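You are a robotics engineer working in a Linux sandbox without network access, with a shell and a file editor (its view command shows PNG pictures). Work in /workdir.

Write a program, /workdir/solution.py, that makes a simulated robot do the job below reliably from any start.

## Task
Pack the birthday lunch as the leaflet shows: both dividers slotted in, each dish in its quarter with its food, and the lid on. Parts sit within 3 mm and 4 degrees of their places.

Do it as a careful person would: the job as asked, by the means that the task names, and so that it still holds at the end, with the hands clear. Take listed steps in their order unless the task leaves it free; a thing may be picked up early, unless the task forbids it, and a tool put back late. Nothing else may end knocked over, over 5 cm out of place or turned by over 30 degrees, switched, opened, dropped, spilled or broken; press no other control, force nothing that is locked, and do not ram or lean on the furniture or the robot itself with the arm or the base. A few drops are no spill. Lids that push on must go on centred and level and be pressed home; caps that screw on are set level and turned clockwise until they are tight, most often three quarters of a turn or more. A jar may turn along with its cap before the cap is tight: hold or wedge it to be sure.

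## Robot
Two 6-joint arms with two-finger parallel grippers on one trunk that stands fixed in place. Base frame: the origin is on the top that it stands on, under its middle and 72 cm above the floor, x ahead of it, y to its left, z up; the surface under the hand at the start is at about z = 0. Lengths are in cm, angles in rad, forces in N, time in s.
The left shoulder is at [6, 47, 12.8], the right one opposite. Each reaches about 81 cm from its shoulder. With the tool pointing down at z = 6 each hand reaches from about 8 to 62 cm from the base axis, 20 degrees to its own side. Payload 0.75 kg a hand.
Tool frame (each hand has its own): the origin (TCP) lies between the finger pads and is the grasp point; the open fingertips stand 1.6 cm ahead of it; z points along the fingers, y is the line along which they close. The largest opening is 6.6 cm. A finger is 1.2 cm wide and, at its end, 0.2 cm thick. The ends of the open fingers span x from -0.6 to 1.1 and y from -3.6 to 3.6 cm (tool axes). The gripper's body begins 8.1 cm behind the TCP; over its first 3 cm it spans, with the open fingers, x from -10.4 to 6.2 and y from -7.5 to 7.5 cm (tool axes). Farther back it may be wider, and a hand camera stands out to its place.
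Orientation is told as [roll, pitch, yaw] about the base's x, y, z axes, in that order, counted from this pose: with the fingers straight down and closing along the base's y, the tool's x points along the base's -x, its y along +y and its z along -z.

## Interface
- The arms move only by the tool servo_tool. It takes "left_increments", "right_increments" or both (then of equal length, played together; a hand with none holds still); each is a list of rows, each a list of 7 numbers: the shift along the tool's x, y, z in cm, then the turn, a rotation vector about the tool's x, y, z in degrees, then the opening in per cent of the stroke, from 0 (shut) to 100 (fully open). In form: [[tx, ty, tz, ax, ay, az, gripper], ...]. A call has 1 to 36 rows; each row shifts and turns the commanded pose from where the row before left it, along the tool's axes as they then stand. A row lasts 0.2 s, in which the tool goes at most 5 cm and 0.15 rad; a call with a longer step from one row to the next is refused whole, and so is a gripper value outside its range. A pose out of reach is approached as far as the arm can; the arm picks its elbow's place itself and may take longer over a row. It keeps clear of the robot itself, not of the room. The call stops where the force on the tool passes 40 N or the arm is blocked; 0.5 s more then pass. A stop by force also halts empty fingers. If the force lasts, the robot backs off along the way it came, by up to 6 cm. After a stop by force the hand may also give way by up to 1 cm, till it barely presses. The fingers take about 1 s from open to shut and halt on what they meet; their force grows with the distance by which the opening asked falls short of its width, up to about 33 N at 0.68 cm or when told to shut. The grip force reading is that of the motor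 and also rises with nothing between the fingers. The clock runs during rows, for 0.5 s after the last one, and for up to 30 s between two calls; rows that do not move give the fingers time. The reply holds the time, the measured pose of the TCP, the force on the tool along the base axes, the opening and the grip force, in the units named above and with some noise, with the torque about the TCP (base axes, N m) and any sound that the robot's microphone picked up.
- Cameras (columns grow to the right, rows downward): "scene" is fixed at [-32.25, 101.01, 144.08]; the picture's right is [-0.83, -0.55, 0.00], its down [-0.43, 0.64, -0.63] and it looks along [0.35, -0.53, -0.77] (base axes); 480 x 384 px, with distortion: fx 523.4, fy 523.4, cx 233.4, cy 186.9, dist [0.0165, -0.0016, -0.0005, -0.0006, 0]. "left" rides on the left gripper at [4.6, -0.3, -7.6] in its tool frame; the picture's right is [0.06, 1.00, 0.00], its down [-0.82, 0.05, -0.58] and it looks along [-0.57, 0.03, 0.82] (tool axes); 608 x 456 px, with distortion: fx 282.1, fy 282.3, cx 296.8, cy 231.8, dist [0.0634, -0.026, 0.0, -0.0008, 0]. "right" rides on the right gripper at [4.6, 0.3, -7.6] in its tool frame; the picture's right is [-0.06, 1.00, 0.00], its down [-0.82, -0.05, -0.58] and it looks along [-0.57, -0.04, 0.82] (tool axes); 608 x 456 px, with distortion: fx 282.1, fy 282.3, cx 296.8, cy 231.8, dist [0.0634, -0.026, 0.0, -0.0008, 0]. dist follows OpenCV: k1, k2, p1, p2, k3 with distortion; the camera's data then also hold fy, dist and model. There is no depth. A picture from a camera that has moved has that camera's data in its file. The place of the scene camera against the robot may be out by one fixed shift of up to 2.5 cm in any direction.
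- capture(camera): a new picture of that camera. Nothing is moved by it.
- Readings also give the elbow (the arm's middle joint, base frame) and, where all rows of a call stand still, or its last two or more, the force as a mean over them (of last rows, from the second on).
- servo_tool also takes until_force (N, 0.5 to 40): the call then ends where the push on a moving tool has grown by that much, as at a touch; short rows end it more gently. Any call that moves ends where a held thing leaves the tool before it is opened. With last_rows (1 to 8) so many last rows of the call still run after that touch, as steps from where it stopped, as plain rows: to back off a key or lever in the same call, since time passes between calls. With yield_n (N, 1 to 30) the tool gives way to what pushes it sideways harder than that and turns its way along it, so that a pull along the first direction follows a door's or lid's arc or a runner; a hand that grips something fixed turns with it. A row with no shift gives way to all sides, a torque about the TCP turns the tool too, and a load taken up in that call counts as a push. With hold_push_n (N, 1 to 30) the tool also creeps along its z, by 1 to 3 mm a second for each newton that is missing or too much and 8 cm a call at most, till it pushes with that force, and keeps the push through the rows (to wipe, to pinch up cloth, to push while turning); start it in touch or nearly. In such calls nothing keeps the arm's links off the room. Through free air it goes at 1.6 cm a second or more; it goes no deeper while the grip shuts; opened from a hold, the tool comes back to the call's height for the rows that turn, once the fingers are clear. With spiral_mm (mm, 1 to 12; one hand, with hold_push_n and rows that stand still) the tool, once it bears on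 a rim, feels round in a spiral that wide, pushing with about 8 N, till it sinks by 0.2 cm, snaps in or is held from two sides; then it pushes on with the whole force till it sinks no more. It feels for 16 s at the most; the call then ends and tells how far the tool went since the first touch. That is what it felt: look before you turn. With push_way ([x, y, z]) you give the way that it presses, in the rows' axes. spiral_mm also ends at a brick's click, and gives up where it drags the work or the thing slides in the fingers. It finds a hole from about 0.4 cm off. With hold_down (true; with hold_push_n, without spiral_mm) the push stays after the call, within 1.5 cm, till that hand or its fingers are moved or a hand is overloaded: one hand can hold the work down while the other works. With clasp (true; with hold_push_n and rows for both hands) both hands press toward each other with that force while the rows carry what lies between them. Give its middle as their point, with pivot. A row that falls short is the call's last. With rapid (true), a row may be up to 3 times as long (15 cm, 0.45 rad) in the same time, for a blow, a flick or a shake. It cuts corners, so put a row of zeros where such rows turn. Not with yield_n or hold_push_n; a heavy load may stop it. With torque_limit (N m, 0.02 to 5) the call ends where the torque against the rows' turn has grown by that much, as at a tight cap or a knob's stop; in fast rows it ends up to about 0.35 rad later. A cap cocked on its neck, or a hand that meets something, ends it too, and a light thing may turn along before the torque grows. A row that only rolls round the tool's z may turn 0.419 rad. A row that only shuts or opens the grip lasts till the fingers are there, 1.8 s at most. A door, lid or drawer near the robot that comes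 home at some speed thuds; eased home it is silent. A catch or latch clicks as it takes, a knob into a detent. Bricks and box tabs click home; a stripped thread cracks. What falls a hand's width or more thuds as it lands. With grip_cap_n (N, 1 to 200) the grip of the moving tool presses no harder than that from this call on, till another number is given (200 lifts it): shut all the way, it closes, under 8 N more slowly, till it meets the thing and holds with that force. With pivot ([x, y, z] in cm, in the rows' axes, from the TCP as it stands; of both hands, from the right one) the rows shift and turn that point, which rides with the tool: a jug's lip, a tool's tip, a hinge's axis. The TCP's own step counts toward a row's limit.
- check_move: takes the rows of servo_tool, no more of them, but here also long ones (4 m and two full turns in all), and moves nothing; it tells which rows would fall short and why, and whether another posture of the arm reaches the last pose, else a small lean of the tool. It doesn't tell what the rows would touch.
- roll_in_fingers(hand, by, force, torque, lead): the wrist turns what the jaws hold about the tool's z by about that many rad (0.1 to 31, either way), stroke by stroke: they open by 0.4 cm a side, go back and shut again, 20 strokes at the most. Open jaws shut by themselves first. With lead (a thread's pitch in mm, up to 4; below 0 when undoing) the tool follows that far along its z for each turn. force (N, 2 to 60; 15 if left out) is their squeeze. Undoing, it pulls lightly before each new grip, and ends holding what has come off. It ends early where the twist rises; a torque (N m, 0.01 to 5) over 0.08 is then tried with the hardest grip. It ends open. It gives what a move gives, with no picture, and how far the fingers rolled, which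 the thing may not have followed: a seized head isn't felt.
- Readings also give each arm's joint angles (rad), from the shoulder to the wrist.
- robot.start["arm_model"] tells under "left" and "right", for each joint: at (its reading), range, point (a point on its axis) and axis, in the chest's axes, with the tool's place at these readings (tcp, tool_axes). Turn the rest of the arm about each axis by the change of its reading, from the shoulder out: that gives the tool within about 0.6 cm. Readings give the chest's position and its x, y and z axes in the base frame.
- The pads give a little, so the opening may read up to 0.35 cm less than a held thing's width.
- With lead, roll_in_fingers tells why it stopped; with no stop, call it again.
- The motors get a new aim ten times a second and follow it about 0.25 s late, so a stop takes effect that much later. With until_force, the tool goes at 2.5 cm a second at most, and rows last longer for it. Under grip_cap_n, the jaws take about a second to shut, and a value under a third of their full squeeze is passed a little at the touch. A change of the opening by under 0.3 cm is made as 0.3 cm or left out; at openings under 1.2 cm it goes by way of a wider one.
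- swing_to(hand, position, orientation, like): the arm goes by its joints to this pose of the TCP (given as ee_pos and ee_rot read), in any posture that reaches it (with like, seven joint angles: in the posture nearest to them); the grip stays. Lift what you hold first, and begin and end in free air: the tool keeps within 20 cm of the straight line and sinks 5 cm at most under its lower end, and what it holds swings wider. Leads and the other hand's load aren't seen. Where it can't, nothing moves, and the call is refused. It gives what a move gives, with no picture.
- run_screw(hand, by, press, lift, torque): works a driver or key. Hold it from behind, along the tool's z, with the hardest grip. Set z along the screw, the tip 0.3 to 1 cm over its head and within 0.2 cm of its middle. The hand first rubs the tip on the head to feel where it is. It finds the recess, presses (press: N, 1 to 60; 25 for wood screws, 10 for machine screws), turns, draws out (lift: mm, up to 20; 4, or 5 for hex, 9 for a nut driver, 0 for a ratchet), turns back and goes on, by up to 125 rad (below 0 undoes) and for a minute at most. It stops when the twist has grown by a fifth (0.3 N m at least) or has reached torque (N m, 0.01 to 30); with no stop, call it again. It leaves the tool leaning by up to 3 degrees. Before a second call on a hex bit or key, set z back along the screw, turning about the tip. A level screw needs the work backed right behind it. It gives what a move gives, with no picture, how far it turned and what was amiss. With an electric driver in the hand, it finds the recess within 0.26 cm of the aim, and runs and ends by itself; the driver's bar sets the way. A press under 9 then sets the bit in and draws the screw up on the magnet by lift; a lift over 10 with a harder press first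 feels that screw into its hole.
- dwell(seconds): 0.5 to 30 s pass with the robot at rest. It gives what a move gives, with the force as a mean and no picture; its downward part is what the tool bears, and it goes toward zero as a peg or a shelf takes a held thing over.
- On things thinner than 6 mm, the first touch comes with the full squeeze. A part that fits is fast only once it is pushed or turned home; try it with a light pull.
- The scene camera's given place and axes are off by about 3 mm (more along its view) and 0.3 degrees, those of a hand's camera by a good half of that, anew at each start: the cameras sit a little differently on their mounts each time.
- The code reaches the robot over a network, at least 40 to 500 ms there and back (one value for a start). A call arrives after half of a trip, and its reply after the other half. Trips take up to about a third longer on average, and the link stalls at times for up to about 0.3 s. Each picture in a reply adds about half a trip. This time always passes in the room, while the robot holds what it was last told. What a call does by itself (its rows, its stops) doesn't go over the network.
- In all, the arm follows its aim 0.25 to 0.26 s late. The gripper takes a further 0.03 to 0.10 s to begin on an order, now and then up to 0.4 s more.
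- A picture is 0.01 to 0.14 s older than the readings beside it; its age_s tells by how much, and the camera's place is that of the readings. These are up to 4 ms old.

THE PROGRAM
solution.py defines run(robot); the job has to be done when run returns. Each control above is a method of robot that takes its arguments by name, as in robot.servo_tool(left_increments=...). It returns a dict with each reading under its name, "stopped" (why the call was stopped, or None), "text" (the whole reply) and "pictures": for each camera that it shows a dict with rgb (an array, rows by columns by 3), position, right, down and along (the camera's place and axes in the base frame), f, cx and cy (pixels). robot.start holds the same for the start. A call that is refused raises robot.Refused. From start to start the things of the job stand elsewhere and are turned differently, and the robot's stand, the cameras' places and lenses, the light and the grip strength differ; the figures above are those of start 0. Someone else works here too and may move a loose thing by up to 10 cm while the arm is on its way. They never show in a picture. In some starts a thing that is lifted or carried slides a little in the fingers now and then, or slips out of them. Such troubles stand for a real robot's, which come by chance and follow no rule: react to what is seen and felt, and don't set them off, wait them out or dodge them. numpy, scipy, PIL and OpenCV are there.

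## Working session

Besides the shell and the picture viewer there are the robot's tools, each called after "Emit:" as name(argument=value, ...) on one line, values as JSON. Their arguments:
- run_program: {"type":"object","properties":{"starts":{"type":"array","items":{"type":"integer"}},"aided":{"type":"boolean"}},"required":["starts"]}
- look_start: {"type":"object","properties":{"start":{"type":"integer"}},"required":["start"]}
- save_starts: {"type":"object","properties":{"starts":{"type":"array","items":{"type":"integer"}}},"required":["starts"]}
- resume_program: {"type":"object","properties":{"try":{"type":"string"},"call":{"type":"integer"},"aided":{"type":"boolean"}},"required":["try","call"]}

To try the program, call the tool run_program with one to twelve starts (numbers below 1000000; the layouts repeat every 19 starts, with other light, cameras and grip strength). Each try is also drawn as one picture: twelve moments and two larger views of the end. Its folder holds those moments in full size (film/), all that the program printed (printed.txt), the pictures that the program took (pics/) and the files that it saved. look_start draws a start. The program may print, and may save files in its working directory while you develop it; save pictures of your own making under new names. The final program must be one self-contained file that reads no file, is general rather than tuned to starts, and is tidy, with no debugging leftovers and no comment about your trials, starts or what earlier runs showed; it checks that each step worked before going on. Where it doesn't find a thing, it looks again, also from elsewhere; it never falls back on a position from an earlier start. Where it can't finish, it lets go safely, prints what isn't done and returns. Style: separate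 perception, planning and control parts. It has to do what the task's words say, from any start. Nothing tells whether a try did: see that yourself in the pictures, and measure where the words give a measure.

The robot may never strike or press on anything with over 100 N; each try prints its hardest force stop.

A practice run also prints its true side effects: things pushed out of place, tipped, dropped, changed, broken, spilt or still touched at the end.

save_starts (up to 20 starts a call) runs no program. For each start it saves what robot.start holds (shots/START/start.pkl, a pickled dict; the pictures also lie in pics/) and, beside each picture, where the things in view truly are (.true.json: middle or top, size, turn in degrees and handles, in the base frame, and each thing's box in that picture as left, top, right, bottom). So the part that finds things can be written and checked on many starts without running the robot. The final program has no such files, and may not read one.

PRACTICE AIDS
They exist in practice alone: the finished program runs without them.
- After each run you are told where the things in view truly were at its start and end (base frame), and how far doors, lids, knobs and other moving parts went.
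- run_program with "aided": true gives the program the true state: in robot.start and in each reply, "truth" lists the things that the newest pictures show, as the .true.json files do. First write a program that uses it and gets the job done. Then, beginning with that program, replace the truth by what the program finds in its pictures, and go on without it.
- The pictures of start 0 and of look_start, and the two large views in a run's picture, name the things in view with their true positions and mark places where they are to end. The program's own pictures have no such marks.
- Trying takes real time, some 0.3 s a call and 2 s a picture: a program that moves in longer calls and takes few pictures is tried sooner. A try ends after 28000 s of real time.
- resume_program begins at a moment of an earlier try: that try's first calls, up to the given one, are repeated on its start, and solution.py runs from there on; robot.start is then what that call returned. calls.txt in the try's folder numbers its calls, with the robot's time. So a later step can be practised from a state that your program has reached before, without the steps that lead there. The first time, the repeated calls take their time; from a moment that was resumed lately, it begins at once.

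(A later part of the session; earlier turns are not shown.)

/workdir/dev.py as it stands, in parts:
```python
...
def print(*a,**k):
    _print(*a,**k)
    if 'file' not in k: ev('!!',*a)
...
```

Emit:
run_program(starts=[188,189,190,191,192,193,194,195,196,197,198,199], aided=false)

```text
start 188: the program ran to its end; ended at 910 s after 655 calls; force stops 0; side effects: none; picture: runs/050_start188/film.png
truly, at the start (base frame, cm): lacquer lunch case middle [27.3, -10.3, 2.8], turned -90.0 degrees; long divider middle [29.5, -30.0, 2.8], turned 0.0 degrees; short divider middle [29.5, -34.4, 2.8], turned 0.0 degrees; blue oblong dish middle [44.2, 25.4, 1.8], turned -103.0 degrees; green oblong dish middle [41.3, 13.3, 1.8], turned -103.0 degrees; white round dish middle [35.4, 23.4, 2.2], turned -103.0 degrees; pink round dish middle [32.5, 11.3, 2.2], turned -103.0 degrees; grilled salmon piece middle [25.7, 30.4, 1.8], turned -103.0 degrees; omelette slice middle [22.5, 32.9, 2.0], turned 23.0 degrees; omelette slice middle [13.4, 11.9, 1.2], turned 5.0 degrees; simmered pumpkin piece middle [32.2, 31.9, 2.3], turned -103.0 degrees; moulded rice middle [26.1, 23.7, 2.4], turned -29.0 degrees; lacquer lid middle [30.5, -48.5, 1.5], turned 0.0 degrees; cypress serving board middle [32.9, 19.9, 0.4], turned -103.0 degrees; birthday lunch leaflet middle [56.7, -11.4, 13.3], turned -92.0 degrees; divider stand middle [29.5, -32.2, 1.0], turned 0.0 degrees
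truly, at the end (base frame, cm): lacquer lunch case middle [27.4, -10.3, 2.8], turned -90.0 degrees; simmered pumpkin piece middle [32.1, -16.2, 2.5], turned -90.0 degrees; lacquer lid middle [27.4, -10.4, 6.4], turned 90.0 degrees; divider stand middle [29.5, -32.3, 1.0], turned 0.0 degrees; cypress serving board middle [32.9, 19.9, 0.4], turned -103.0 degrees; birthday lunch leaflet middle [56.7, -11.4, 13.3], turned -92.0 degrees
omelette: the omelette is not where it was seen
lid: the lid has slid in the fingers
Off their places: long divider 0.4 mm 0.1 deg, short divider 0.6 mm 0.0 deg, pink dish 0.4 mm 0.0 deg, white dish 1.1 mm 0.0 deg, green dish 1.4 mm 1.9 deg, blue dish 0.6 mm 1.4 deg, omelette 1.0 mm 0.2 deg, omelette 1.4 mm 0.3 deg, salmon 0.7 mm 1.3 deg, rice 0.8 mm 0.3 deg, pumpkin 1.3 mm 0.5 deg, lid 0.7 mm 0.3 deg
The lunch is packed.

start 189: the program ran to its end; ended at 1119 s after 661 calls; force stops 0; side effects: none; picture: runs/050_start189/film.png
truly, at the start (base frame, cm): lacquer lunch case middle [28.0, -15.0, 2.8], turned -90.0 degrees; long divider middle [29.5, -35.0, 2.8], turned 0.0 degrees; short divider middle [29.5, -39.4, 2.8], turned 0.0 degrees; blue oblong dish middle [44.2, 20.3, 1.8], turned -102.0 degrees; green oblong dish middle [41.6, 8.1, 1.8], turned -102.0 degrees; white round dish middle [35.4, 18.1, 2.2], turned -102.0 degrees; pink round dish middle [32.8, 5.8, 2.2], turned -102.0 degrees; grilled salmon piece middle [25.5, 24.8, 1.8], turned -102.0 degrees; omelette slice middle [16.2, 28.5, 1.2], turned -55.0 degrees; omelette slice middle [10.4, 14.7, 1.2], turned -60.0 degrees; simmered pumpkin piece middle [34.9, 31.1, 1.5], turned 97.0 degrees; moulded rice middle [28.5, 12.6, 2.4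], turned -102.0 degrees; lacquer lid middle [30.5, -53.5, 1.5], turned 0.0 degrees; cypress serving board middle [33.0, 14.5, 0.4], turned -102.0 degrees; birthday lunch leaflet middle [55.9, -16.5, 13.3], turned -89.0 degrees; divider stand middle [29.5, -37.2, 1.0], turned 0.0 degrees
truly, at the end (base frame, cm): lacquer lunch case middle [28.0, -15.1, 2.8], turned -90.0 degrees; simmered pumpkin piece middle [32.9, -20.8, 2.5], turned 0.0 degrees; lacquer lid middle [28.0, -15.2, 6.4], turned 90.0 degrees; divider stand middle [29.5, -37.3, 1.0], turned 0.0 degrees; cypress serving board middle [33.0, 14.5, 0.4], turned -102.0 degrees; birthday lunch leaflet middle [55.9, -16.5, 13.3], turned -89.0 degrees
Off their places: long divider 0.3 mm 0.0 deg, short divider 0.9 mm 0.1 deg, pink dish 0.7 mm 0.0 deg, white dish 0.4 mm 0.0 deg, green dish 0.6 mm 0.0 deg, blue dish 0.7 mm 0.7 deg, omelette 1.0 mm 0.2 deg, omelette 1.3 mm 0.3 deg, salmon 0.7 mm 0.8 deg, rice 0.5 mm 0.1 deg, pumpkin 1.7 mm 0.0 deg, lid 1.2 mm 0.2 deg
The lunch is packed.

start 190: the program ran to its end; ended at 1100 s after 672 calls; force stops 0; side effects: none; picture: runs/050_start190/film.png
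truly, at the start (base frame, cm): lacquer lunch case middle [27.2, -3.6, 2.8], turned -88.0 degrees; long divider middle [29.5, -20.0, 2.8], turned 0.0 degrees; short divider middle [29.5, -24.4, 2.8], turned 0.0 degrees; blue oblong dish middle [44.2, 35.3, 1.8], turned -102.0 degrees; green oblong dish middle [41.6, 23.1, 1.8], turned -102.0 degrees; white round dish middle [35.4, 33.1, 2.2], turned -102.0 degrees; pink round dish middle [32.8, 20.8, 2.2], turned -102.0 degrees; grilled salmon piece middle [25.5, 39.8, 1.8], turned -102.0 degrees; omelette slice middle [22.4, 39.8, 2.0], turned 169.0 degrees; omelette slice middle [19.3, 25.5, 2.0], turned 138.0 degrees; simmered pumpkin piece middle [32.0, 41.5, 2.3], turned -102.0 degrees; moulded rice middle [26.6, 31.4, 2.4], turned -156.0 degrees; lacquer lid middle [30.5, -38.5, 1.5], turned 0.0 degrees; birthday lunch leaflet middle [56.2, -1.8, 13.3], turned -92.0 degrees; divider stand middle [29.5, -22.2, 1.0], turned 0.0 degrees; cypress serving board middle [33.0, 29.5, 0.4], turned -102.0 degrees
truly, at the end (base frame, cm): lacquer lunch case middle [27.3, -3.7, 2.8], turned -88.0 degrees; long divider middle [27.3, -3.7, 2.6], turned -88.0 degrees; short divider middle [27.3, -3.8, 2.6], turned 2.0 degrees; blue oblong dish middle [31.9, 2.2, 1.6], turned -88.0 degrees; green oblong dish middle [22.8, -9.8, 1.6], turned 93.0 degrees; white round dish middle [32.2, -9.3, 2.0], turned 92.0 degrees; pink round dish middle [22.4, 1.9, 2.0], turned -161.0 degrees; grilled salmon piece middle [31.8, 2.3, 2.0], turned -88.0 degrees; omelette slice middle [22.8, -7.7, 2.2], turned -89.0 degrees; omelette slice middle [22.7, -11.8, 2.2], turned -88.0 degrees; simmered pumpkin piece middle [32.2, -9.4,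 2.5], turned 92.0 degrees; moulded rice middle [22.4, 1.9, 2.6], turned 56.0 degrees; lacquer lid middle [27.3, -3.8, 6.4], turned 92.0 degrees; cypress serving board middle [33.0, 29.5, 0.4], turned -102.0 degrees; divider stand middle [29.5, -22.2, 1.0], turned 0.0 degrees
pink dish: the pink dish is not where it was seen
Off their places: long divider 1.0 mm 0.0 deg, short divider 0.6 mm 0.2 deg, pink dish 0.3 mm 0.0 deg, white dish 0.6 mm 0.0 deg, green dish 0.7 mm 1.0 deg, blue dish 0.7 mm 0.4 deg, omelette 1.0 mm 0.4 deg, omelette 1.4 mm 0.2 deg, salmon 1.4 mm 0.1 deg, rice 0.9 mm 0.5 deg, pumpkin 0.4 mm 0.1 deg, lid 1.4 mm 0.0 deg
The lunch is packed.

start 191: the program ran to its end; ended at 1108 s after 777 calls; force stops 0; side effects: none; picture: runs/050_start191/film.png
truly, at the start (base frame, cm): lacquer lunch case middle [26.6, -18.3, 2.8], turned -95.0 degrees; long divider middle [28.4, -34.9, 2.8], turned 1.0 degrees; short divider middle [28.5, -39.3, 2.8], turned 1.0 degrees; blue oblong dish middle [44.2, 20.3, 1.8], turned -102.0 degrees; green oblong dish middle [41.6, 8.1, 1.8], turned -102.0 degrees; white round dish middle [35.4, 18.1, 2.2], turned -102.0 degrees; pink round dish middle [32.8, 5.8, 2.2], turned -102.0 degrees; grilled salmon piece middle [25.5, 24.8, 1.8], turned -102.0 degrees; omelette slice middle [23.0, 26.9, 2.0], turned 169.0 degrees; omelette slice middle [8.9, 4.2, 1.2], turned 155.0 degrees; simmered pumpkin piece middle [37.1, 24.2, 2.3], turned 166.0 degrees; moulded rice middle [28.5, 12.6, 2.4], turned -102.0 degrees; lacquer lid middle [30.5, -53.5, 1.5], turned 0.0 degrees; cypress serving board middle [33.0, 14.5, 0.4], turned -102.0 degrees; birthday lunch leaflet middle [56.8, -15.8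, 13.3], turned -91.0 degrees; divider stand middle [28.5, -37.1, 1.0], turned 1.0 degrees
truly, at the end (base frame, cm): lacquer lunch case middle [32.2, -17.4, 2.8], turned -96.0 degrees; long divider middle [32.2, -17.3, 2.6], turned 84.0 degrees; short divider middle [32.2, -17.4, 2.6], turned -7.0 degrees; blue oblong dish middle [37.4, -12.1, 1.6], turned -96.0 degrees; pink round dish middle [28.0, -11.1, 2.0], turned -166.0 degrees; grilled salmon piece middle [37.6, -12.2, 2.0], turned -96.0 degrees; simmered pumpkin piece middle [36.3, -23.7, 2.5], turned 84.0 degrees; moulded rice middle [28.1, -11.1, 2.6], turned 120.0 degrees; lacquer lid middle [32.2, -17.4, 6.4], turned 84.0 degrees; divider stand middle [28.5, -37.0, 1.0], turned 1.0 degrees; cypress serving board middle [33.0, 14.5, 0.4], turned -102.0 degrees; birthday lunch leaflet middle [56.8, -15.8, 13.3], turned -91.0 degrees
long divider: the long divider is not where it was seen
long divider: the long divider is not where it was seen
Off their places: long divider 1.0 mm 0.1 deg, short divider 0.3 mm 0.2 deg, pink dish 1.7 mm 0.0 deg, white dish 0.6 mm 0.0 deg, green dish 0.7 mm 0.8 deg, blue dish 1.5 mm 0.2 deg, omelette 1.3 mm 0.6 deg, omelette 1.3 mm 0.4 deg, salmon 1.8 mm 0.1 deg, rice 1.0 mm 0.0 deg, pumpkin 1.0 mm 0.2 deg, lid 1.2 mm 0.2 deg
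The lunch is packed.

start 192: the program ran to its end; ended at 1038 s after 677 calls; force stops 0; side effects: none; picture: runs/050_start192/film.png
truly, at the start (base frame, cm): lacquer lunch case middle [26.8, -6.1, 2.8], turned -93.0 degrees; long divider middle [29.5, -25.0, 2.8], turned 0.0 degrees; short divider middle [29.5, -29.4, 2.8], turned 0.0 degrees; blue oblong dish middle [44.2, 30.3, 1.8], turned -102.0 degrees; green oblong dish middle [41.6, 18.1, 1.8], turned -102.0 degrees; white round dish middle [35.4, 28.1, 2.2], turned -102.0 degrees; pink round dish middle [32.8, 15.8, 2.2], turned -102.0 degrees; grilled salmon piece middle [24.8, 41.4, 1.7], turned -40.0 degrees; omelette slice middle [23.6, 26.0, 2.0], turned -102.0 degrees; omelette slice middle [16.5, 15.8, 1.7], turned -42.0 degrees; simmered pumpkin piece middle [36.5, 35.7, 2.3], turned 51.0 degrees; moulded rice middle [28.5, 22.6, 2.4], turned -102.0 degrees; lacquer lid middle [30.5, -43.5, 1.5], turned 0.0 degrees; cypress serving board middle [33.0, 24.5, 0.4], turned -102.0 degrees; divider stand middle [29.5, -27.2, 1.0], turned 0.0 degrees; birthday lunch leaflet middle [55.5, -5.0, 13.3], turned -90.0 degrees
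truly, at the end (base frame, cm): lacquer lunch case middle [26.8, -6.4, 2.8], turned -93.0 degrees; simmered pumpkin piece middle [31.3, -12.4, 2.5], turned -93.0 degrees; lacquer lid middle [26.7, -6.4, 6.4], turned 87.0 degrees; divider stand middle [29.5, -27.2, 1.0], turned 0.0 degrees; cypress serving board middle [33.0, 24.5, 0.4], turned -102.0 degrees
white dish: the white dish is no longer where it was
white dish: the white dish lies elsewhere than it was seen
Off their places: long divider 0.8 mm 0.0 deg, short divider 0.7 mm 0.2 deg, pink dish 0.4 mm 0.0 deg, white dish 0.3 mm 0.0 deg, green dish 1.4 mm 0.5 deg, blue dish 1.7 mm 0.6 deg, omelette 1.3 mm 0.2 deg, omelette 1.1 mm 0.2 deg, salmon 1.3 mm 0.1 deg, rice 0.4 mm 0.2 deg, pumpkin 1.1 mm 0.0 deg, lid 0.3 mm 0.2 deg
The lunch is packed.

start 193: the program ran to its end; ended at 875 s after 551 calls; force stops 0; side effects: none; picture: runs/050_start193/film.png
truly, at the start (base frame, cm): lacquer lunch case middle [26.9, -1.0, 2.8], turned -94.0 degrees; long divider middle [29.5, -20.0, 2.8], turned 0.0 degrees; short divider middle [29.5, -24.4, 2.8], turned 0.0 degrees; blue oblong dish middle [45.0, 35.6, 1.8], turned -104.0 degrees; green oblong dish middle [42.0, 23.5, 1.8], turned -104.0 degrees; white round dish middle [36.2, 33.6, 2.2], turned -104.0 degrees; pink round dish middle [33.2, 21.5, 2.2], turned -104.0 degrees; grilled salmon piece middle [30.4, 41.5, 1.8], turned 93.0 degrees; omelette slice middle [24.3, 31.9, 2.0], turned -104.0 degrees; omelette slice middle [16.1, 20.0, 1.7], turned -120.0 degrees; simmered pumpkin piece middle [38.3, 46.8, 1.5], turned -11.0 degrees; moulded rice middle [29.1, 28.3, 2.4], turned -104.0 degrees; lacquer lid middle [30.5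, -38.5, 1.5], turned 0.0 degrees; cypress serving board middle [33.7, 30.1, 0.4], turned -104.0 degrees; divider stand middle [29.5, -22.2, 1.0], turned 0.0 degrees; birthday lunch leaflet middle [57.1, -0.4, 13.3], turned -91.0 degrees
truly, at the end (base frame, cm): lacquer lunch case middle [26.9, -1.4, 2.8], turned -94.0 degrees; long divider middle [26.9, -1.4, 2.6], turned -94.0 degrees; short divider middle [26.9, -1.5, 2.6], turned -4.0 degrees; blue oblong dish middle [32.0, 4.1, 1.6], turned -94.0 degrees; green oblong dish middle [21.7, -6.9, 1.6], turned 87.0 degrees; white round dish middle [31.1, -7.5, 2.0], turned -150.0 degrees; pink round dish middle [22.7, 4.7, 2.0], turned 165.0 degrees; grilled salmon piece middle [32.0, 4.0, 2.0], turned -93.0 degrees; omelette slice middle [21.8, -4.8, 2.2], turned -94.0 degrees; omelette slice middle [21.6, -8.9, 2.2], turned -94.0 degrees; simmered pumpkin piece middle [31.1, -7.6, 2.5], turned 176.0 degrees; moulded rice middle [22.7, 4.7, 2.6], turned 122.0 degrees; lacquer lid middle [26.9, -1.5, 6.4], turned 86.0 degrees; cypress serving board middle [33.7, 30.1, 0.4], turned -104.0 degrees; divider stand middle [29.5, -22.3, 1.0], turned 0.0 degrees
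white dish: the white dish is no longer where it was
Off their places: long divider 0.3 mm 0.0 deg, short divider 0.4 mm 0.1 deg, pink dish 0.2 mm 0.0 deg, white dish 0.5 mm 0.0 deg, green dish 0.9 mm 1.5 deg, blue dish 0.9 mm 0.3 deg, omelette 0.8 mm 0.2 deg, omelette 1.3 mm 0.3 deg, salmon 0.7 mm 0.3 deg, rice 0.5 mm 0.3 deg, pumpkin 1.0 mm 0.6 deg, lid 1.8 mm 0.0 deg
The lunch is packed.

start 194: the program ran to its end; ended at 865 s after 609 calls; force stops 0; side effects: none; picture: runs/050_start194/film.png
truly, at the start (base frame, cm): lacquer lunch case middle [27.2, -6.3, 2.8], turned -93.0 degrees; long divider middle [29.5, -25.0, 2.8], turned 0.0 degrees; short divider middle [29.5, -29.4, 2.8], turned 0.0 degrees; blue oblong dish middle [44.2, 30.3, 1.8], turned -102.0 degrees; green oblong dish middle [41.6, 18.1, 1.8], turned -102.0 degrees; white round dish middle [35.4, 28.1, 2.2], turned -102.0 degrees; pink round dish middle [32.8, 15.8, 2.2], turned -102.0 degrees; grilled salmon piece middle [27.5, 33.7, 1.8], turned 69.0 degrees; omelette slice middle [22.4, 38.9, 2.0], turned 93.0 degrees; omelette slice middle [18.3, 17.3, 2.0], turned 71.0 degrees; simmered pumpkin piece middle [32.7, 40.8, 1.9], turned -59.0 degrees; moulded rice middle [28.5, 22.6, 2.4], turned -102.0 degrees; lacquer lid middle [30.5, -43.5, 1.5], turned 0.0 degrees; cypress serving board middle [33.0, 24.5, 0.4], turned -102.0 degrees; birthday lunch leaflet middle [55.5, -5.0, 13.3], turned -90.0 degrees; divider stand middle [29.5, -27.2, 1.0], turned 0.0 degrees
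truly, at the end (base frame, cm): lacquer lunch case middle [27.4, -6.1, 2.8], turned -93.0 degrees; simmered pumpkin piece middle [31.7, -12.3, 2.5], turned -3.0 degrees; lacquer lid middle [27.4, -6.2, 6.4], turned 87.0 degrees; divider stand middle [29.5, -27.2, 1.0], turned 0.0 degrees; cypress serving board middle [33.0, 24.5, 0.4], turned -102.0 degrees
lid: the lid is no longer where it was
lid: the lid is not where it was seen
Off their places: long divider 0.2 mm 0.2 deg, short divider 0.5 mm 0.0 deg, pink dish 0.3 mm 0.0 deg, white dish 0.1 mm 0.0 deg, green dish 0.5 mm 0.9 deg, blue dish 0.1 mm 0.4 deg, omelette 1.0 mm 0.7 deg, omelette 0.6 mm 0.1 deg, salmon 0.2 mm 0.7 deg, rice 0.4 mm 0.3 deg, pumpkin 1.1 mm 1.1 deg, lid 1.2 mm 0.1 deg
The lunch is packed.

start 195: the program ran to its end; ended at 1126 s after 663 calls; force stops 0; side effects: none; picture: runs/050_start195/film.png
truly, at the start (base frame, cm): lacquer lunch case middle [28.0, -5.0, 2.8], turned -90.0 degrees; long divider middle [28.3, -24.8, 2.8], turned 1.0 degrees; short divider middle [28.3, -29.2, 2.8], turned 1.0 degrees; blue oblong dish middle [44.2, 30.3, 1.8], turned -102.0 degrees; green oblong dish middle [41.6, 18.1, 1.8], turned -102.0 degrees; white round dish middle [35.4, 28.1, 2.2], turned -102.0 degrees; pink round dish middle [32.8, 15.8, 2.2], turned -102.0 degrees; grilled salmon piece middle [25.3, 39.0, 1.8], turned -178.0 degrees; omelette slice middle [16.4, 36.3, 1.2], turned 128.0 degrees; omelette slice middle [15.3, 19.2, 1.2], turned -83.0 degrees; simmered pumpkin piece middle [32.0, 36.5, 2.3], turned -102.0 degrees; moulded rice middle [28.5, 22.6, 2.4], turned -102.0 degrees; lacquer lid middle [30.5, -43.5, 1.5], turned 0.0 degrees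; cypress serving board middle [33.0, 24.5, 0.4], turned -102.0 degrees; birthday lunch leaflet middle [55.9, -5.3, 13.3], turned -91.0 degrees; divider stand middle [28.3, -27.0, 1.0], turned 1.0 degrees
truly, at the end (base frame, cm): lacquer lunch case middle [28.0, -5.2, 2.8], turned -90.0 degrees; simmered pumpkin piece middle [32.7, -11.1, 2.5], turned 1.0 degrees; lacquer lid middle [28.0, -5.3, 6.4], turned 90.0 degrees; divider stand middle [28.3, -27.4, 1.0], turned 1.0 degrees; cypress serving board middle [33.0, 24.5, 0.4], turned -102.0 degrees
green dish: the green dish is no longer where it was
green dish: the green dish lies elsewhere than it was seen
Off their places: long divider 0.6 mm 0.0 deg, short divider 0.1 mm 0.2 deg, pink dish 1.1 mm 0.0 deg, white dish 0.5 mm 0.0 deg, green dish 0.4 mm 2.1 deg, blue dish 0.8 mm 0.9 deg, omelette 1.0 mm 1.5 deg, omelette 0.6 mm 0.1 deg, salmon 1.0 mm 1.1 deg, rice 1.0 mm 0.3 deg, pumpkin 0.4 mm 2.0 deg, lid 1.2 mm 0.0 deg
The lunch is packed.

start 196: the program ran to its end; ended at 1183 s after 707 calls; force stops 0; side effects: none; picture: runs/050_start196/film.png
truly, at the start (base frame, cm): lacquer lunch case middle [26.7, -16.5, 2.8], turned -95.0 degrees; long divider middle [29.3, -35.5, 2.8], turned 0.0 degrees; short divider middle [29.3, -39.9, 2.8], turned 0.0 degrees; blue oblong dish middle [44.2, 20.3, 1.8], turned -102.0 degrees; green oblong dish middle [41.6, 8.1, 1.8], turned -102.0 degrees; white round dish middle [35.4, 18.1, 2.2], turned -102.0 degrees; pink round dish middle [32.8, 5.9, 2.2], turned -102.0 degrees; grilled salmon piece middle [25.5, 24.8, 1.8], turned -102.0 degrees; omelette slice middle [13.2, 31.8, 1.2], turned -141.0 degrees; omelette slice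 middle [17.3, 17.3, 1.2], turned 22.0 degrees; simmered pumpkin piece middle [32.0, 26.5, 2.3], turned -102.0 degrees; moulded rice middle [28.5, 12.6, 2.4], turned -102.0 degrees; lacquer lid middle [30.5, -53.5, 1.5], turned 0.0 degrees; cypress serving board middle [33.0, 14.5, 0.4], turned -102.0 degrees; birthday lunch leaflet middle [56.9, -16.1, 13.3], turned -92.0 degrees; divider stand middle [29.3, -37.7, 1.0], turned 0.0 degrees
truly, at the end (base frame, cm): lacquer lunch case middle [26.7, -16.6, 2.8], turned -95.0 degrees; simmered pumpkin piece middle [31.0, -22.8, 2.5], turned 176.0 degrees; lacquer lid middle [26.7, -16.6, 6.4], turned 85.0 degrees; divider stand middle [29.3, -37.8, 1.0], turned 0.0 degrees; cypress serving board middle [33.0, 14.5, 0.4], turned -102.0 degrees; birthday lunch leaflet middle [56.9, -16.1, 13.3], turned -92.0 degrees
short divider: the case's rim did not show
short divider: the case's rim did not show
Off their places: long divider 0.8 mm 0.1 deg, short divider 0.5 mm 0.0 deg, pink dish 0.6 mm 0.0 deg, white dish 0.6 mm 0.0 deg, green dish 0.8 mm 0.9 deg, blue dish 0.4 mm 0.9 deg, omelette 0.5 mm 0.6 deg, omelette 1.6 mm 0.9 deg, salmon 0.8 mm 1.4 deg, rice 1.3 mm 0.1 deg, pumpkin 1.2 mm 1.3 deg, lid 0.9 mm 0.2 deg
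The lunch is packed.

start 197: the program ran to its end; ended at 1095 s after 672 calls; force stops 0; side effects: none; picture: runs/050_start197/film.png
truly, at the start (base frame, cm): lacquer lunch case middle [26.9, -8.5, 2.8], turned -89.0 degrees; long divider middle [29.5, -25.0, 2.8], turned 0.0 degrees; short divider middle [29.5, -29.4, 2.8], turned 0.0 degrees; blue oblong dish middle [44.2, 30.3, 1.8], turned -102.0 degrees; green oblong dish middle [41.6, 18.1, 1.8], turned -102.0 degrees; white round dish middle [35.4, 28.1, 2.2], turned -102.0 degrees; pink round dish middle [32.8, 15.8, 2.2], turned -102.0 degrees; grilled salmon piece middle [26.6, 33.5, 1.8], turned -53.0 degrees; omelette slice middle [17.0, 34.6, 1.2], turned 78.0 degrees; omelette slice middle [10.8, 15.5, 1.2], turned 121.0 degrees; simmered pumpkin piece middle [35.4, 40.2, 1.9], turned -123.0 degrees; moulded rice middle [27.2, 25.3, 2.4], turned -65.0 degrees; lacquer lid middle [30.5, -43.5, 1.5], turned 0.0 degrees; divider stand middle [29.5, -27.2, 1.0], turned 0.0 degrees; cypress serving board middle [33.0, 24.5, 0.4], turned -102.0 degrees; birthday lunch leaflet middle [55.5, -5.0, 13.3], turned -90.0 degrees
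truly, at the end (base frame, cm): lacquer lunch case middle [27.1, -8.3, 2.8], turned -89.0 degrees; short divider middle [27.1, -8.3, 2.6], turned 1.0 degrees; blue oblong dish middle [31.7, -2.4, 1.6], turned 92.0 degrees; simmered pumpkin piece middle [32.0, -14.0, 2.5], turned 92.0 degrees; lacquer lid middle [27.1, -8.3, 6.4], turned 91.0 degrees; divider stand middle [29.5, -27.3, 1.0], turned 0.0 degrees; cypress serving board middle [33.0, 24.5, 0.4], turned -102.0 degrees
omelette: the left arm stopped: stopped in row 12 (left hand): the held thing left the tool; the commanded pose is now the measured one
The omelette slipped out of the fingers.
salmon: the left arm stopped: stopped in row 5 (left hand): the held thing left the tool; the commanded pose is now the measured one
The salmon slipped out of the fingers.
pumpkin: the left arm stopped: stopped in row 10 (left hand): the held thing left the tool; the commanded pose is now the measured one
The pumpkin slipped out of the fingers.
Off their places: long divider 0.9 mm 0.0 deg, short divider 0.5 mm 0.1 deg, pink dish 1.2 mm 0.0 deg, white dish 0.5 mm 0.0 deg, green dish 0.6 mm 0.2 deg, blue dish 0.2 mm 0.4 deg, omelette 1.1 mm 0.9 deg, omelette 1.1 mm 0.2 deg, salmon 0.9 mm 0.1 deg, rice 1.0 mm 0.1 deg, pumpkin 1.0 mm 0.9 deg, lid 1.1 mm 0.2 deg
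The lunch is packed.

start 198: the program ran to its end; ended at 895 s after 544 calls; force stops 0; side effects: none; picture: runs/050_start198/film.png
truly, at the start (base frame, cm): lacquer lunch case middle [28.0, 15.0, 2.8], turned -90.0 degrees; long divider middle [28.0, -4.9, 2.8], turned -4.0 degrees; short divider middle [27.7, -9.3, 2.8], turned -4.0 degrees; blue oblong dish middle [44.2, 50.3, 1.8], turned -102.0 degrees; green oblong dish middle [41.6, 38.1, 1.8], turned -102.0 degrees; white round dish middle [35.4, 48.1, 2.2], turned -102.0 degrees; pink round dish middle [32.8, 35.9, 2.2], turned -102.0 degrees; grilled salmon piece middle [25.5, 54.8, 1.8], turned -102.0 degrees; omelette slice middle [18.3, 58.7, 1.2], turned -108.0 degrees; omelette slice middle [15.4, 33.6, 1.6], turned -157.0 degrees; simmered pumpkin piece middle [36.0, 55.7, 2.3], turned 103.0 degrees; moulded rice middle [25.1, 46.9, 2.4], turned -41.0 degrees; lacquer lid middle [30.5, -23.5, 1.5], turned 0.0 degrees; cypress serving board middle [33.0, 44.5, 0.4], turned -102.0 degrees; birthday lunch leaflet middle [56.9, 15.3, 13.3], turned -90.0 degrees
truly, at the end (base frame, cm): lacquer lunch case middle [28.2, 15.3, 2.8], turned -90.0 degrees; long divider middle [28.2, 15.3, 2.6], turned -90.0 degrees; short divider middle [28.2, 15.4, 2.6], turned 0.0 degrees; blue oblong dish middle [32.9, 21.1, 1.6], turned 90.0 degrees; green oblong dish middle [23.4, 9.5, 1.6], turned -89.0 degrees; white round dish middle [33.0, 9.5, 2.0], turned 170.0 degrees; pink round dish middle [23.5, 21.1, 2.0], turned 163.0 degrees; grilled salmon piece middle [32.9, 21.2, 2.0], turned -88.0 degrees; omelette slice middle [23.5, 11.5, 2.2], turned -89.0 degrees; omelette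 slice middle [23.5, 7.5, 2.2], turned -91.0 degrees; simmered pumpkin piece middle [32.9, 9.5, 2.5], turned 90.0 degrees; moulded rice middle [23.5, 21.1, 2.6], turned 53.0 degrees; lacquer lid middle [28.3, 15.3, 6.4], turned 90.0 degrees; cypress serving board middle [33.0, 44.5, 0.4], turned -102.0 degrees; divider stand middle [27.9, -7.0, 1.0], turned -4.0 degrees; birthday lunch leaflet middle [56.9, 15.3, 13.3], turned -90.0 degrees
Off their places: long divider 0.8 mm 0.2 deg, short divider 0.3 mm 0.0 deg, pink dish 0.7 mm 0.0 deg, white dish 0.3 mm 0.0 deg, green dish 1.0 mm 1.1 deg, blue dish 0.2 mm 0.1 deg, omelette 0.6 mm 2.4 deg, omelette 1.0 mm 0.8 deg, salmon 0.8 mm 1.2 deg, rice 0.6 mm 0.6 deg, pumpkin 0.5 mm 0.3 deg, lid 2.3 mm 0.2 deg
The lunch is packed.

start 199: the program ran to its end; ended at 1061 s after 620 calls; force stops 0; side effects: none; picture: runs/050_start199/film.png
truly, at the start (base frame, cm): lacquer lunch case middle [28.0, -5.0, 2.8], turned -90.0 degrees; long divider middle [29.0, -25.2, 2.8], turned -6.0 degrees; short divider middle [28.6, -29.6, 2.8], turned -6.0 degrees; blue oblong dish middle [44.2, 30.3, 1.8], turned -102.0 degrees; green oblong dish middle [41.6, 18.1, 1.8], turned -102.0 degrees; white round dish middle [32.4, 25.6, 2.2], turned -42.0 degrees; pink round dish middle [32.8, 15.8, 2.2], turned -102.0 degrees; grilled salmon piece middle [25.5, 34.8, 1.8], turned -102.0 degrees; omelette slice middle [16.4, 33.1, 1.2], turned -36.0 degrees; omelette slice middle [12.7, 18.0, 1.2], turned -108.0 degrees; simmered pumpkin piece middle [35.4, 40.4, 1.8], turned 44.0 degrees; moulded rice middle [25.1, 28.3, 2.4], turned 0.0 degrees; lacquer lid middle [30.5, -43.5, 1.5], turned 0.0 degrees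; cypress serving board middle [33.0, 24.5, 0.4], turned -102.0 degrees; divider stand middle [28.8, -27.4, 1.0], turned -6.0 degrees; birthday lunch leaflet middle [55.5, -5.0, 13.3], turned -90.0 degrees
truly, at the end (base frame, cm): lacquer lunch case middle [27.9, -5.3, 2.8], turned -90.0 degrees; long divider middle [28.0, -5.3, 2.6], turned 90.0 degrees; short divider middle [27.9, -5.4, 2.6], turned -180.0 degrees; blue oblong dish middle [32.8, 0.6, 1.6], turned -90.0 degrees; green oblong dish middle [23.2, -11.1, 1.6], turned 91.0 degrees; white round dish middle [32.6, -10.9, 2.0], turned -100.0 degrees; pink round dish middle [23.2, 0.4, 2.0], turned 168.0 degrees; grilled salmon piece middle [32.7, 0.6, 2.0], turned -89.0 degrees; omelette slice middle [23.2, -9.2, 2.2], turned -89.0 degrees; omelette slice middle [23.2, -13.1, 2.2], turned -90.0 degrees; simmered pumpkin piece middle [32.6, -11.0, 2.5], turned -90.0 degrees; moulded rice middle [23.2, 0.4, 2.6], turned 126.0 degrees; lacquer lid middle [27.9, -5.4, 6.4], turned 90.0 degrees; divider stand middle [28.8, -27.3, 1.0], turned -6.0 degrees; cypress serving board middle [33.0, 24.5, 0.4], turned -102.0 degrees
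Off their places: long divider 0.4 mm 0.1 deg, short divider 0.5 mm 0.1 deg, pink dish 0.8 mm 0.0 deg, white dish 1.6 mm 0.0 deg, green dish 0.3 mm 1.0 deg, blue dish 1.5 mm 0.5 deg, omelette 0.5 mm 0.0 deg, omelette 0.4 mm 0.1 deg, salmon 1.5 mm 0.5 deg, rice 1.2 mm 0.4 deg, pumpkin 1.2 mm 0.3 deg, lid 2.1 mm 0.2 deg
The lunch is packed.
```

```bash
cd /workdir && cmp solution.py tmp/solution_050.py && cmp solution.py runs/050_start199/solution.py && echo same; cat > tmp/c15.py <<'E'
import numpy as np
# true end positions as printed by the run (rounded to 1 mm / 1 degree)
G={'blue':(-5.82,4.72,180),'green':(5.82,-4.72,180),'white':(5.82,4.72,0),'pink':(-5.82,-4.72,0),'salmon':(-5.82,4.72,180),'om1':(3.82,-4.72,180),'om2':(7.82,-4.72,180),'pumpkin':(5.82,4.72,90),'rice':(-5.82,-4.72,72),'lid':(0,0,180),'long':(0,0,180),'short':(0,0,90)}
T={188:((27.4,-10.3,-90),dict(pumpkin=(32.1,-16.2,-90),lid=(27.4,-10.4,90))),
189:((28,-15.1,-90),dict(pumpkin=(32.9,-20.8,0),lid=(28,-15.2,90))),
190:((27.3,-3.7,-88),dict(long=(27.3,-3.7,-88),short=(27.3,-3.8,2),blue=(31.9,2.2,-88),green=(22.8,-9.8,93),white=(32.2,-9.3,0),pink=(22.4,1.9,0),salmon=(31.8,2.3,-88),om1=(22.8,-7.7,-89),om2=(22.7,-11.8,-88),pumpkin=(32.2,-9.4,92),rice=(22.4,1.9,56),lid=(27.3,-3.8,92))),
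191:((32.2,-17.4,-96),dict(long=(32.2,-17.3,84),short=(32.2,-17.4,-7),blue=(37.4,-12.1,-96),pink=(28,-11.1,0),salmon=(37.6,-12.2,-96),pumpkin=(36.3,-23.7,84),rice=(28.1,-11.1,120),lid=(32.2,-17.4,84))),
192:((26.8,-6.4,-93),dict(pumpkin=(31.3,-12.4,-93),lid=(26.7,-6.4,87))),
193:((26.9,-1.4,-94),dict(long=(26.9,-1.4,-94),short=(26.9,-1.5,-4),blue=(32,4.1,-94),green=(21.7,-6.9,87),white=(31.1,-7.5,0),pink=(22.7,4.7,0),salmon=(32,4,-93),om1=(21.8,-4.8,-94),om2=(21.6,-8.9,-94),pumpkin=(31.1,-7.6,176),rice=(22.7,4.7,122),lid=(26.9,-1.5,86))),
194:((27.4,-6.1,-93),dict(pumpkin=(31.7,-12.3,-3),lid=(27.4,-6.2,87))),
195:((28,-5.2,-90),dict(pumpkin=(32.7,-11.1,1),lid=(28,-5.3,90))),
196:((26.7,-16.6,-95),dict(pumpkin=(31,-22.8,176),lid=(26.7,-16.6,85))),
197:((27.1,-8.3,-89),dict(short=(27.1,-8.3,1),blue=(31.7,-2.4,92),pumpkin=(32,-14,92),lid=(27.1,-8.3,91))),
198:((28.2,15.3,-90),dict(long=(28.2,15.3,-90),short=(28.2,15.4,0),blue=(32.9,21.1,90),green=(23.4,9.5,-89),white=(33,9.5,0),pink=(23.5,21.1,0),salmon=(32.9,21.2,-88),om1=(23.5,11.5,-89),om2=(23.5,7.5,-91),pumpkin=(32.9,9.5,90),rice=(23.5,21.1,53),lid=(28.3,15.3,90))),
199:((27.9,-5.3,-90),dict(long=(28,-5.3,90),short=(27.9,-5.4,-180),blue=(32.8,.6,-90),green=(23.2,-11.1,91),white=(32.6,-10.9,0),pink=(23.2,.4,0),salmon=(32.7,.6,-89),om1=(23.2,-9.2,-89),om2=(23.2,-13.1,-90),pumpkin=(32.6,-11,-90),rice=(23.2,.4,126),lid=(27.9,-5.4,90)))}
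for n,((x,y,a),D) in T.items():
    c,s=np.cos(np.radians(a)),np.sin(np.radians(a)); w=[];wa=[]
    for k,(px,py,pa) in D.items():
        u,v=c*(px-x)+s*(py-y),-s*(px-x)+c*(py-y); g=G[k]; w.append((round(10*np.hypot(u-g[0],v-g[1]),1),k))
        if g[2]: wa.append((abs((pa-a+g[2]/2)%g[2]-g[2]/2),k))
    print(n,len(D),'parts; worst mm',float(max(w)[0]),max(w)[1],'worst deg',*max(wa))
E
python3 tmp/c15.py; cat tmp/mm.py; ls runs/050_start191/film; for n in 191 196 197; do ls runs/050_start$n/pics/*.png | wc -l; done
```

```text
same
188 2 parts; worst mm 1.0 lid worst deg 0.0 pumpkin
189 2 parts; worst mm 2.2 pumpkin worst deg 0.0 pumpkin
190 12 parts; worst mm 2.0 om2 worst deg 1.0 om1
191 8 parts; worst mm 1.4 salmon worst deg 1.0 short
192 2 parts; worst mm 1.1 pumpkin worst deg 0.0 pumpkin
193 12 parts; worst mm 1.5 om1 worst deg 1.0 salmon
194 2 parts; worst mm 1.8 pumpkin worst deg 0.0 pumpkin
195 2 parts; worst mm 1.0 lid worst deg 1.0 pumpkin
196 2 parts; worst mm 1.1 pumpkin worst deg 1.0 pumpkin
197 4 parts; worst mm 0.9 pumpkin worst deg 1.0 pumpkin
198 12 parts; worst mm 1.0 short worst deg 2.0 salmon
199 12 parts; worst mm 2.2 white worst deg 1.0 salmon
import sys,cv2,numpy as np
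d=sys.argv[1]; s=float(sys.argv[2]); ims=[]
for n in sys.argv[3:]:
    im=cv2.imread(f'{d}/{n}.png'); im=cv2.resize(im,(int(608*s),int(456*s))); cv2.putText(im,n,(5,20),0,0.6,(0,255,255),2); ims.append(im)
c=max(1,int(1300//ims[0].shape[1]))
while len(ims)%c: ims.append(ims[0]*0)
cv2.imwrite('tmp/m.png',np.vstack([np.hstack(ims[i:i+c]) for i in range(0,len(ims),c)]))
00_0s.png
01_38s.png
02_89s.png
03_138s.png
04_198s.png
05_279s.png
06_345s.png
07_478s.png
08_668s.png
09_825s.png
10_965s.png
11_1108s.png
204
202
198
```

View /workdir/runs/050_start191/film.png

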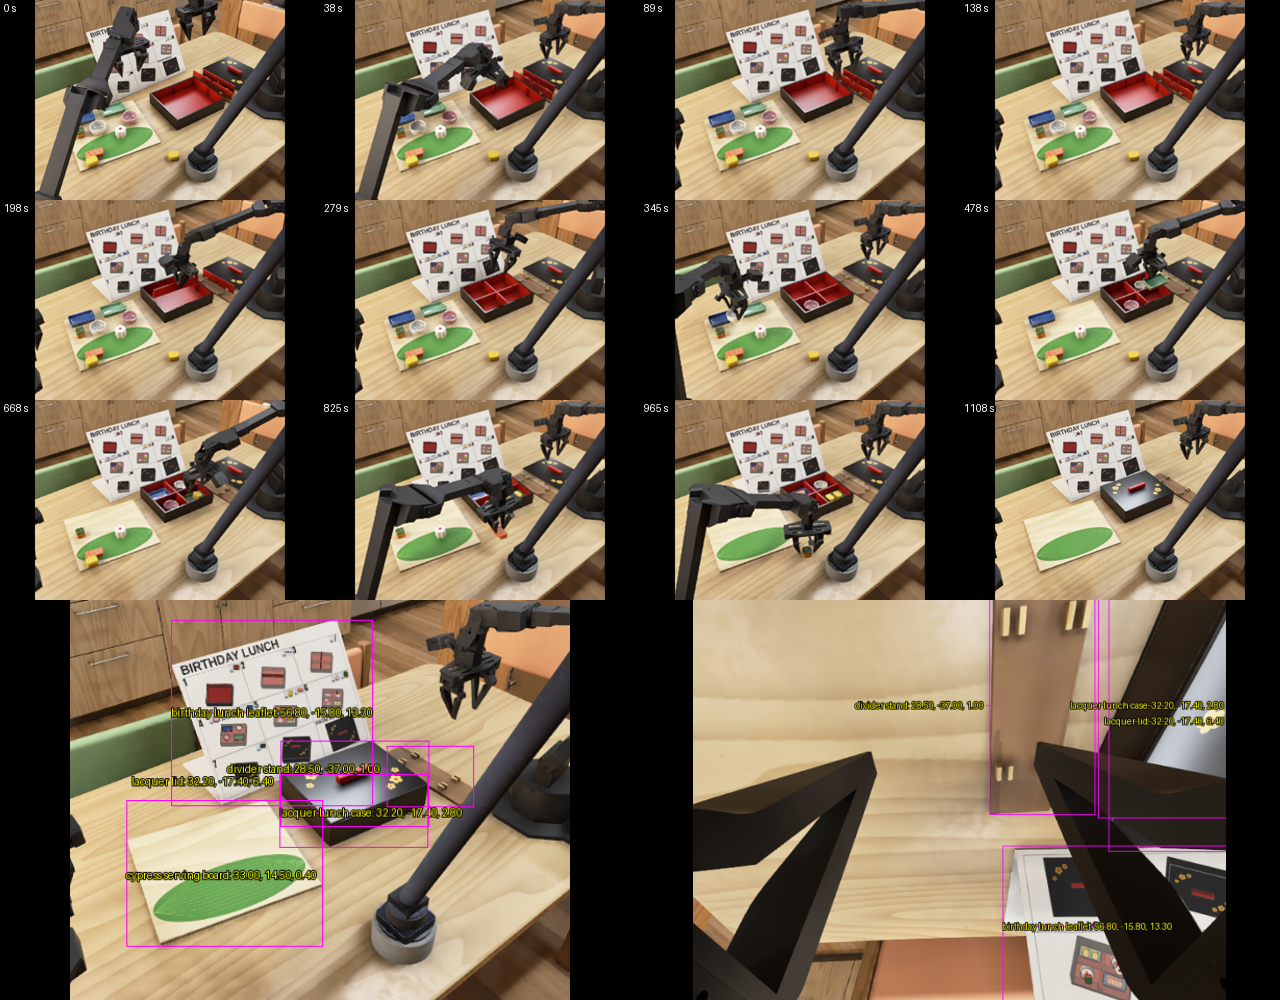

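```bash
cd /workdir && cmp solution.py tmp/solution_050.py && echo same && wc -l solution.py && grep -nE "open\(|np\.load|pickle|imwrite|imread|truth" solution.py; ls -d runs/050_* ; for d in runs/050_start188 runs/050_start197; do echo == $d; ls $d $d/pics | tail -30; tail -25 $d/printed.txt; done; cat tmp/mm.py
```

```text
same
2291 solution.py
1823:    def open(self):
1912:        self.arm.open()
2038:            taker.open()
runs/050_start188
runs/050_start189
runs/050_start190
runs/050_start191
runs/050_start192
runs/050_start193
runs/050_start194
runs/050_start195
runs/050_start196
runs/050_start197
runs/050_start198
runs/050_start199
== runs/050_start188
657_right.json
657_right.png
661_right.json
661_right.png
663_right.json
663_right.png
666_right.json
666_right.png
674_right.json
674_right.png
676_right.json
676_right.png
678_right.json
678_right.png
681_right.json
681_right.png
683_right.json
683_right.png
685_right.json
685_right.png
689_right.json
689_right.png
693_right.json
693_right.png
695_right.json
695_right.png
705_right.json
705_right.png
707_right.json
707_right.png
omelette: the omelette is not where it was seen
lid: the lid has slid in the fingers
Off their places: long divider 0.4 mm 0.1 deg, short divider 0.6 mm 0.0 deg, pink dish 0.4 mm 0.0 deg, white dish 1.1 mm 0.0 deg, green dish 1.4 mm 1.9 deg, blue dish 0.6 mm 1.4 deg, omelette 1.0 mm 0.2 deg, omelette 1.4 mm 0.3 deg, salmon 0.7 mm 1.3 deg, rice 0.8 mm 0.3 deg, pumpkin 1.3 mm 0.5 deg, lid 0.7 mm 0.3 deg
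The lunch is packed.
== runs/050_start197
687_right.json
687_right.png
690_right.json
690_right.png
692_right.json
692_right.png
694_right.json
694_right.png
696_right.json
696_right.png
698_right.json
698_right.png
700_right.json
700_right.png
702_right.json
702_right.png
704_right.json
704_right.png
706_right.json
706_right.png
710_right.json
710_right.png
714_right.json
714_right.png
717_right.json
717_right.png
724_right.json
724_right.png
727_right.json
727_right.png
omelette: the left arm stopped: stopped in row 12 (left hand): the held thing left the tool; the commanded pose is now the measured one
The omelette slipped out of the fingers.
salmon: the left arm stopped: stopped in row 5 (left hand): the held thing left the tool; the commanded pose is now the measured one
The salmon slipped out of the fingers.
pumpkin: the left arm stopped: stopped in row 10 (left hand): the held thing left the tool; the commanded pose is now the measured one
The pumpkin slipped out of the fingers.
Off their places: long divider 0.9 mm 0.0 deg, short divider 0.5 mm 0.1 deg, pink dish 1.2 mm 0.0 deg, white dish 0.5 mm 0.0 deg, green dish 0.6 mm 0.2 deg, blue dish 0.2 mm 0.4 deg, omelette 1.1 mm 0.9 deg, omelette 1.1 mm 0.2 deg, salmon 0.9 mm 0.1 deg, rice 1.0 mm 0.1 deg, pumpkin 1.0 mm 0.9 deg, lid 1.1 mm 0.2 deg
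The lunch is packed.
import sys,cv2,numpy as np
d=sys.argv[1]; s=float(sys.argv[2]); ims=[]
for n in sys.argv[3:]:
    im=cv2.imread(f'{d}/{n}.png'); im=cv2.resize(im,(int(608*s),int(456*s))); cv2.putText(im,n,(5,20),0,0.6,(0,255,255),2); ims.append(im)
c=max(1,int(1300//ims[0].shape[1]))
while len(ims)%c: ims.append(ims[0]*0)
cv2.imwrite('tmp/m.png',np.vstack([np.hstack(ims[i:i+c]) for i in range(0,len(ims),c)]))
```

```bash
cd /workdir && ls runs/050_start197 runs/050_start197/film; tail -75 runs/050_start197/calls.txt | cut -c1-150
```

```text
runs/050_start197:
calls.txt
film
film.png
pics
printed.txt
solution.py

runs/050_start197/film:
00_0s.png
01_38s.png
02_84s.png
03_127s.png
04_192s.png
05_270s.png
06_373s.png
07_519s.png
08_713s.png
09_840s.png
10_981s.png
11_1095s.png
598 988.5 s servo_tool
599 989.5 s servo_tool
600 991.0 s servo_tool
601 992.1 s servo_tool
602 999.3 s servo_tool
603 999.5 s capture
604 1000.9 s servo_tool
605 1001.0 s capture
606 1004.4 s servo_tool
607 1004.6 s capture
608 1006.0 s servo_tool
609 1006.1 s capture
610 1008.2 s servo_tool
611 1008.4 s capture
612 1009.8 s servo_tool
613 1010.0 s capture
614 1012.6 s servo_tool
615 1012.8 s capture
616 1014.2 s servo_tool
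617 1014.4 s capture
618 1016.1 s servo_tool
619 1016.2 s capture
620 1017.6 s servo_tool
621 1017.8 s capture
622 1021.1 s servo_tool
623 1021.3 s capture
624 1022.7 s servo_tool
625 1022.9 s capture
626 1025.5 s servo_tool
627 1025.6 s capture
628 1027.0 s servo_tool
629 1027.2 s capture
630 1029.3 s servo_tool
631 1029.5 s capture
632 1030.9 s servo_tool
633 1031.1 s capture
634 1033.2 s servo_tool
635 1033.4 s capture
636 1034.8 s servo_tool
637 1035.0 s capture
638 1037.4 s servo_tool
639 1037.5 s capture
640 1038.9 s servo_tool
641 1039.1 s capture
642 1042.8 s servo_tool
643 1043.0 s capture
644 1044.6 s servo_tool
645 1044.8 s capture
646 1049.2 s servo_tool
647 1049.4 s capture
648 1050.9 s servo_tool
649 1051.0 s capture
650 1055.3 s servo_tool
651 1055.5 s capture
652 1058.7 s servo_tool
653 1059.6 s servo_tool
654 1060.9 s servo_tool
655 1061.1 s capture
656 1062.1 s servo_tool
657 1063.6 s servo_tool
658 1065.3 s servo_tool
659 1065.5 s capture
660 1066.7 s servo_tool
661 1070.0 s servo_tool
662 1070.2 s capture
663 1071.4 s servo_tool
664 1078.1 s servo_tool
665 1079.7 s servo_tool
666 1081.2 s servo_tool
667 1082.2 s swing_to
668 1086.1 s servo_tool
669 1086.3 s capture
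670 1087.9 s servo_tool
671 1088.1 s capture
672 1094.5 s servo_tool
```

```bash
cd /workdir && ./py tmp/mm.py runs/050_start197/pics 0.53 $(ls runs/050_start197/pics/*.png | xargs -n1 basename | sed 's/.png//' | tail -24 | awk 'NR%2==1')
```

```text
(no output)
```

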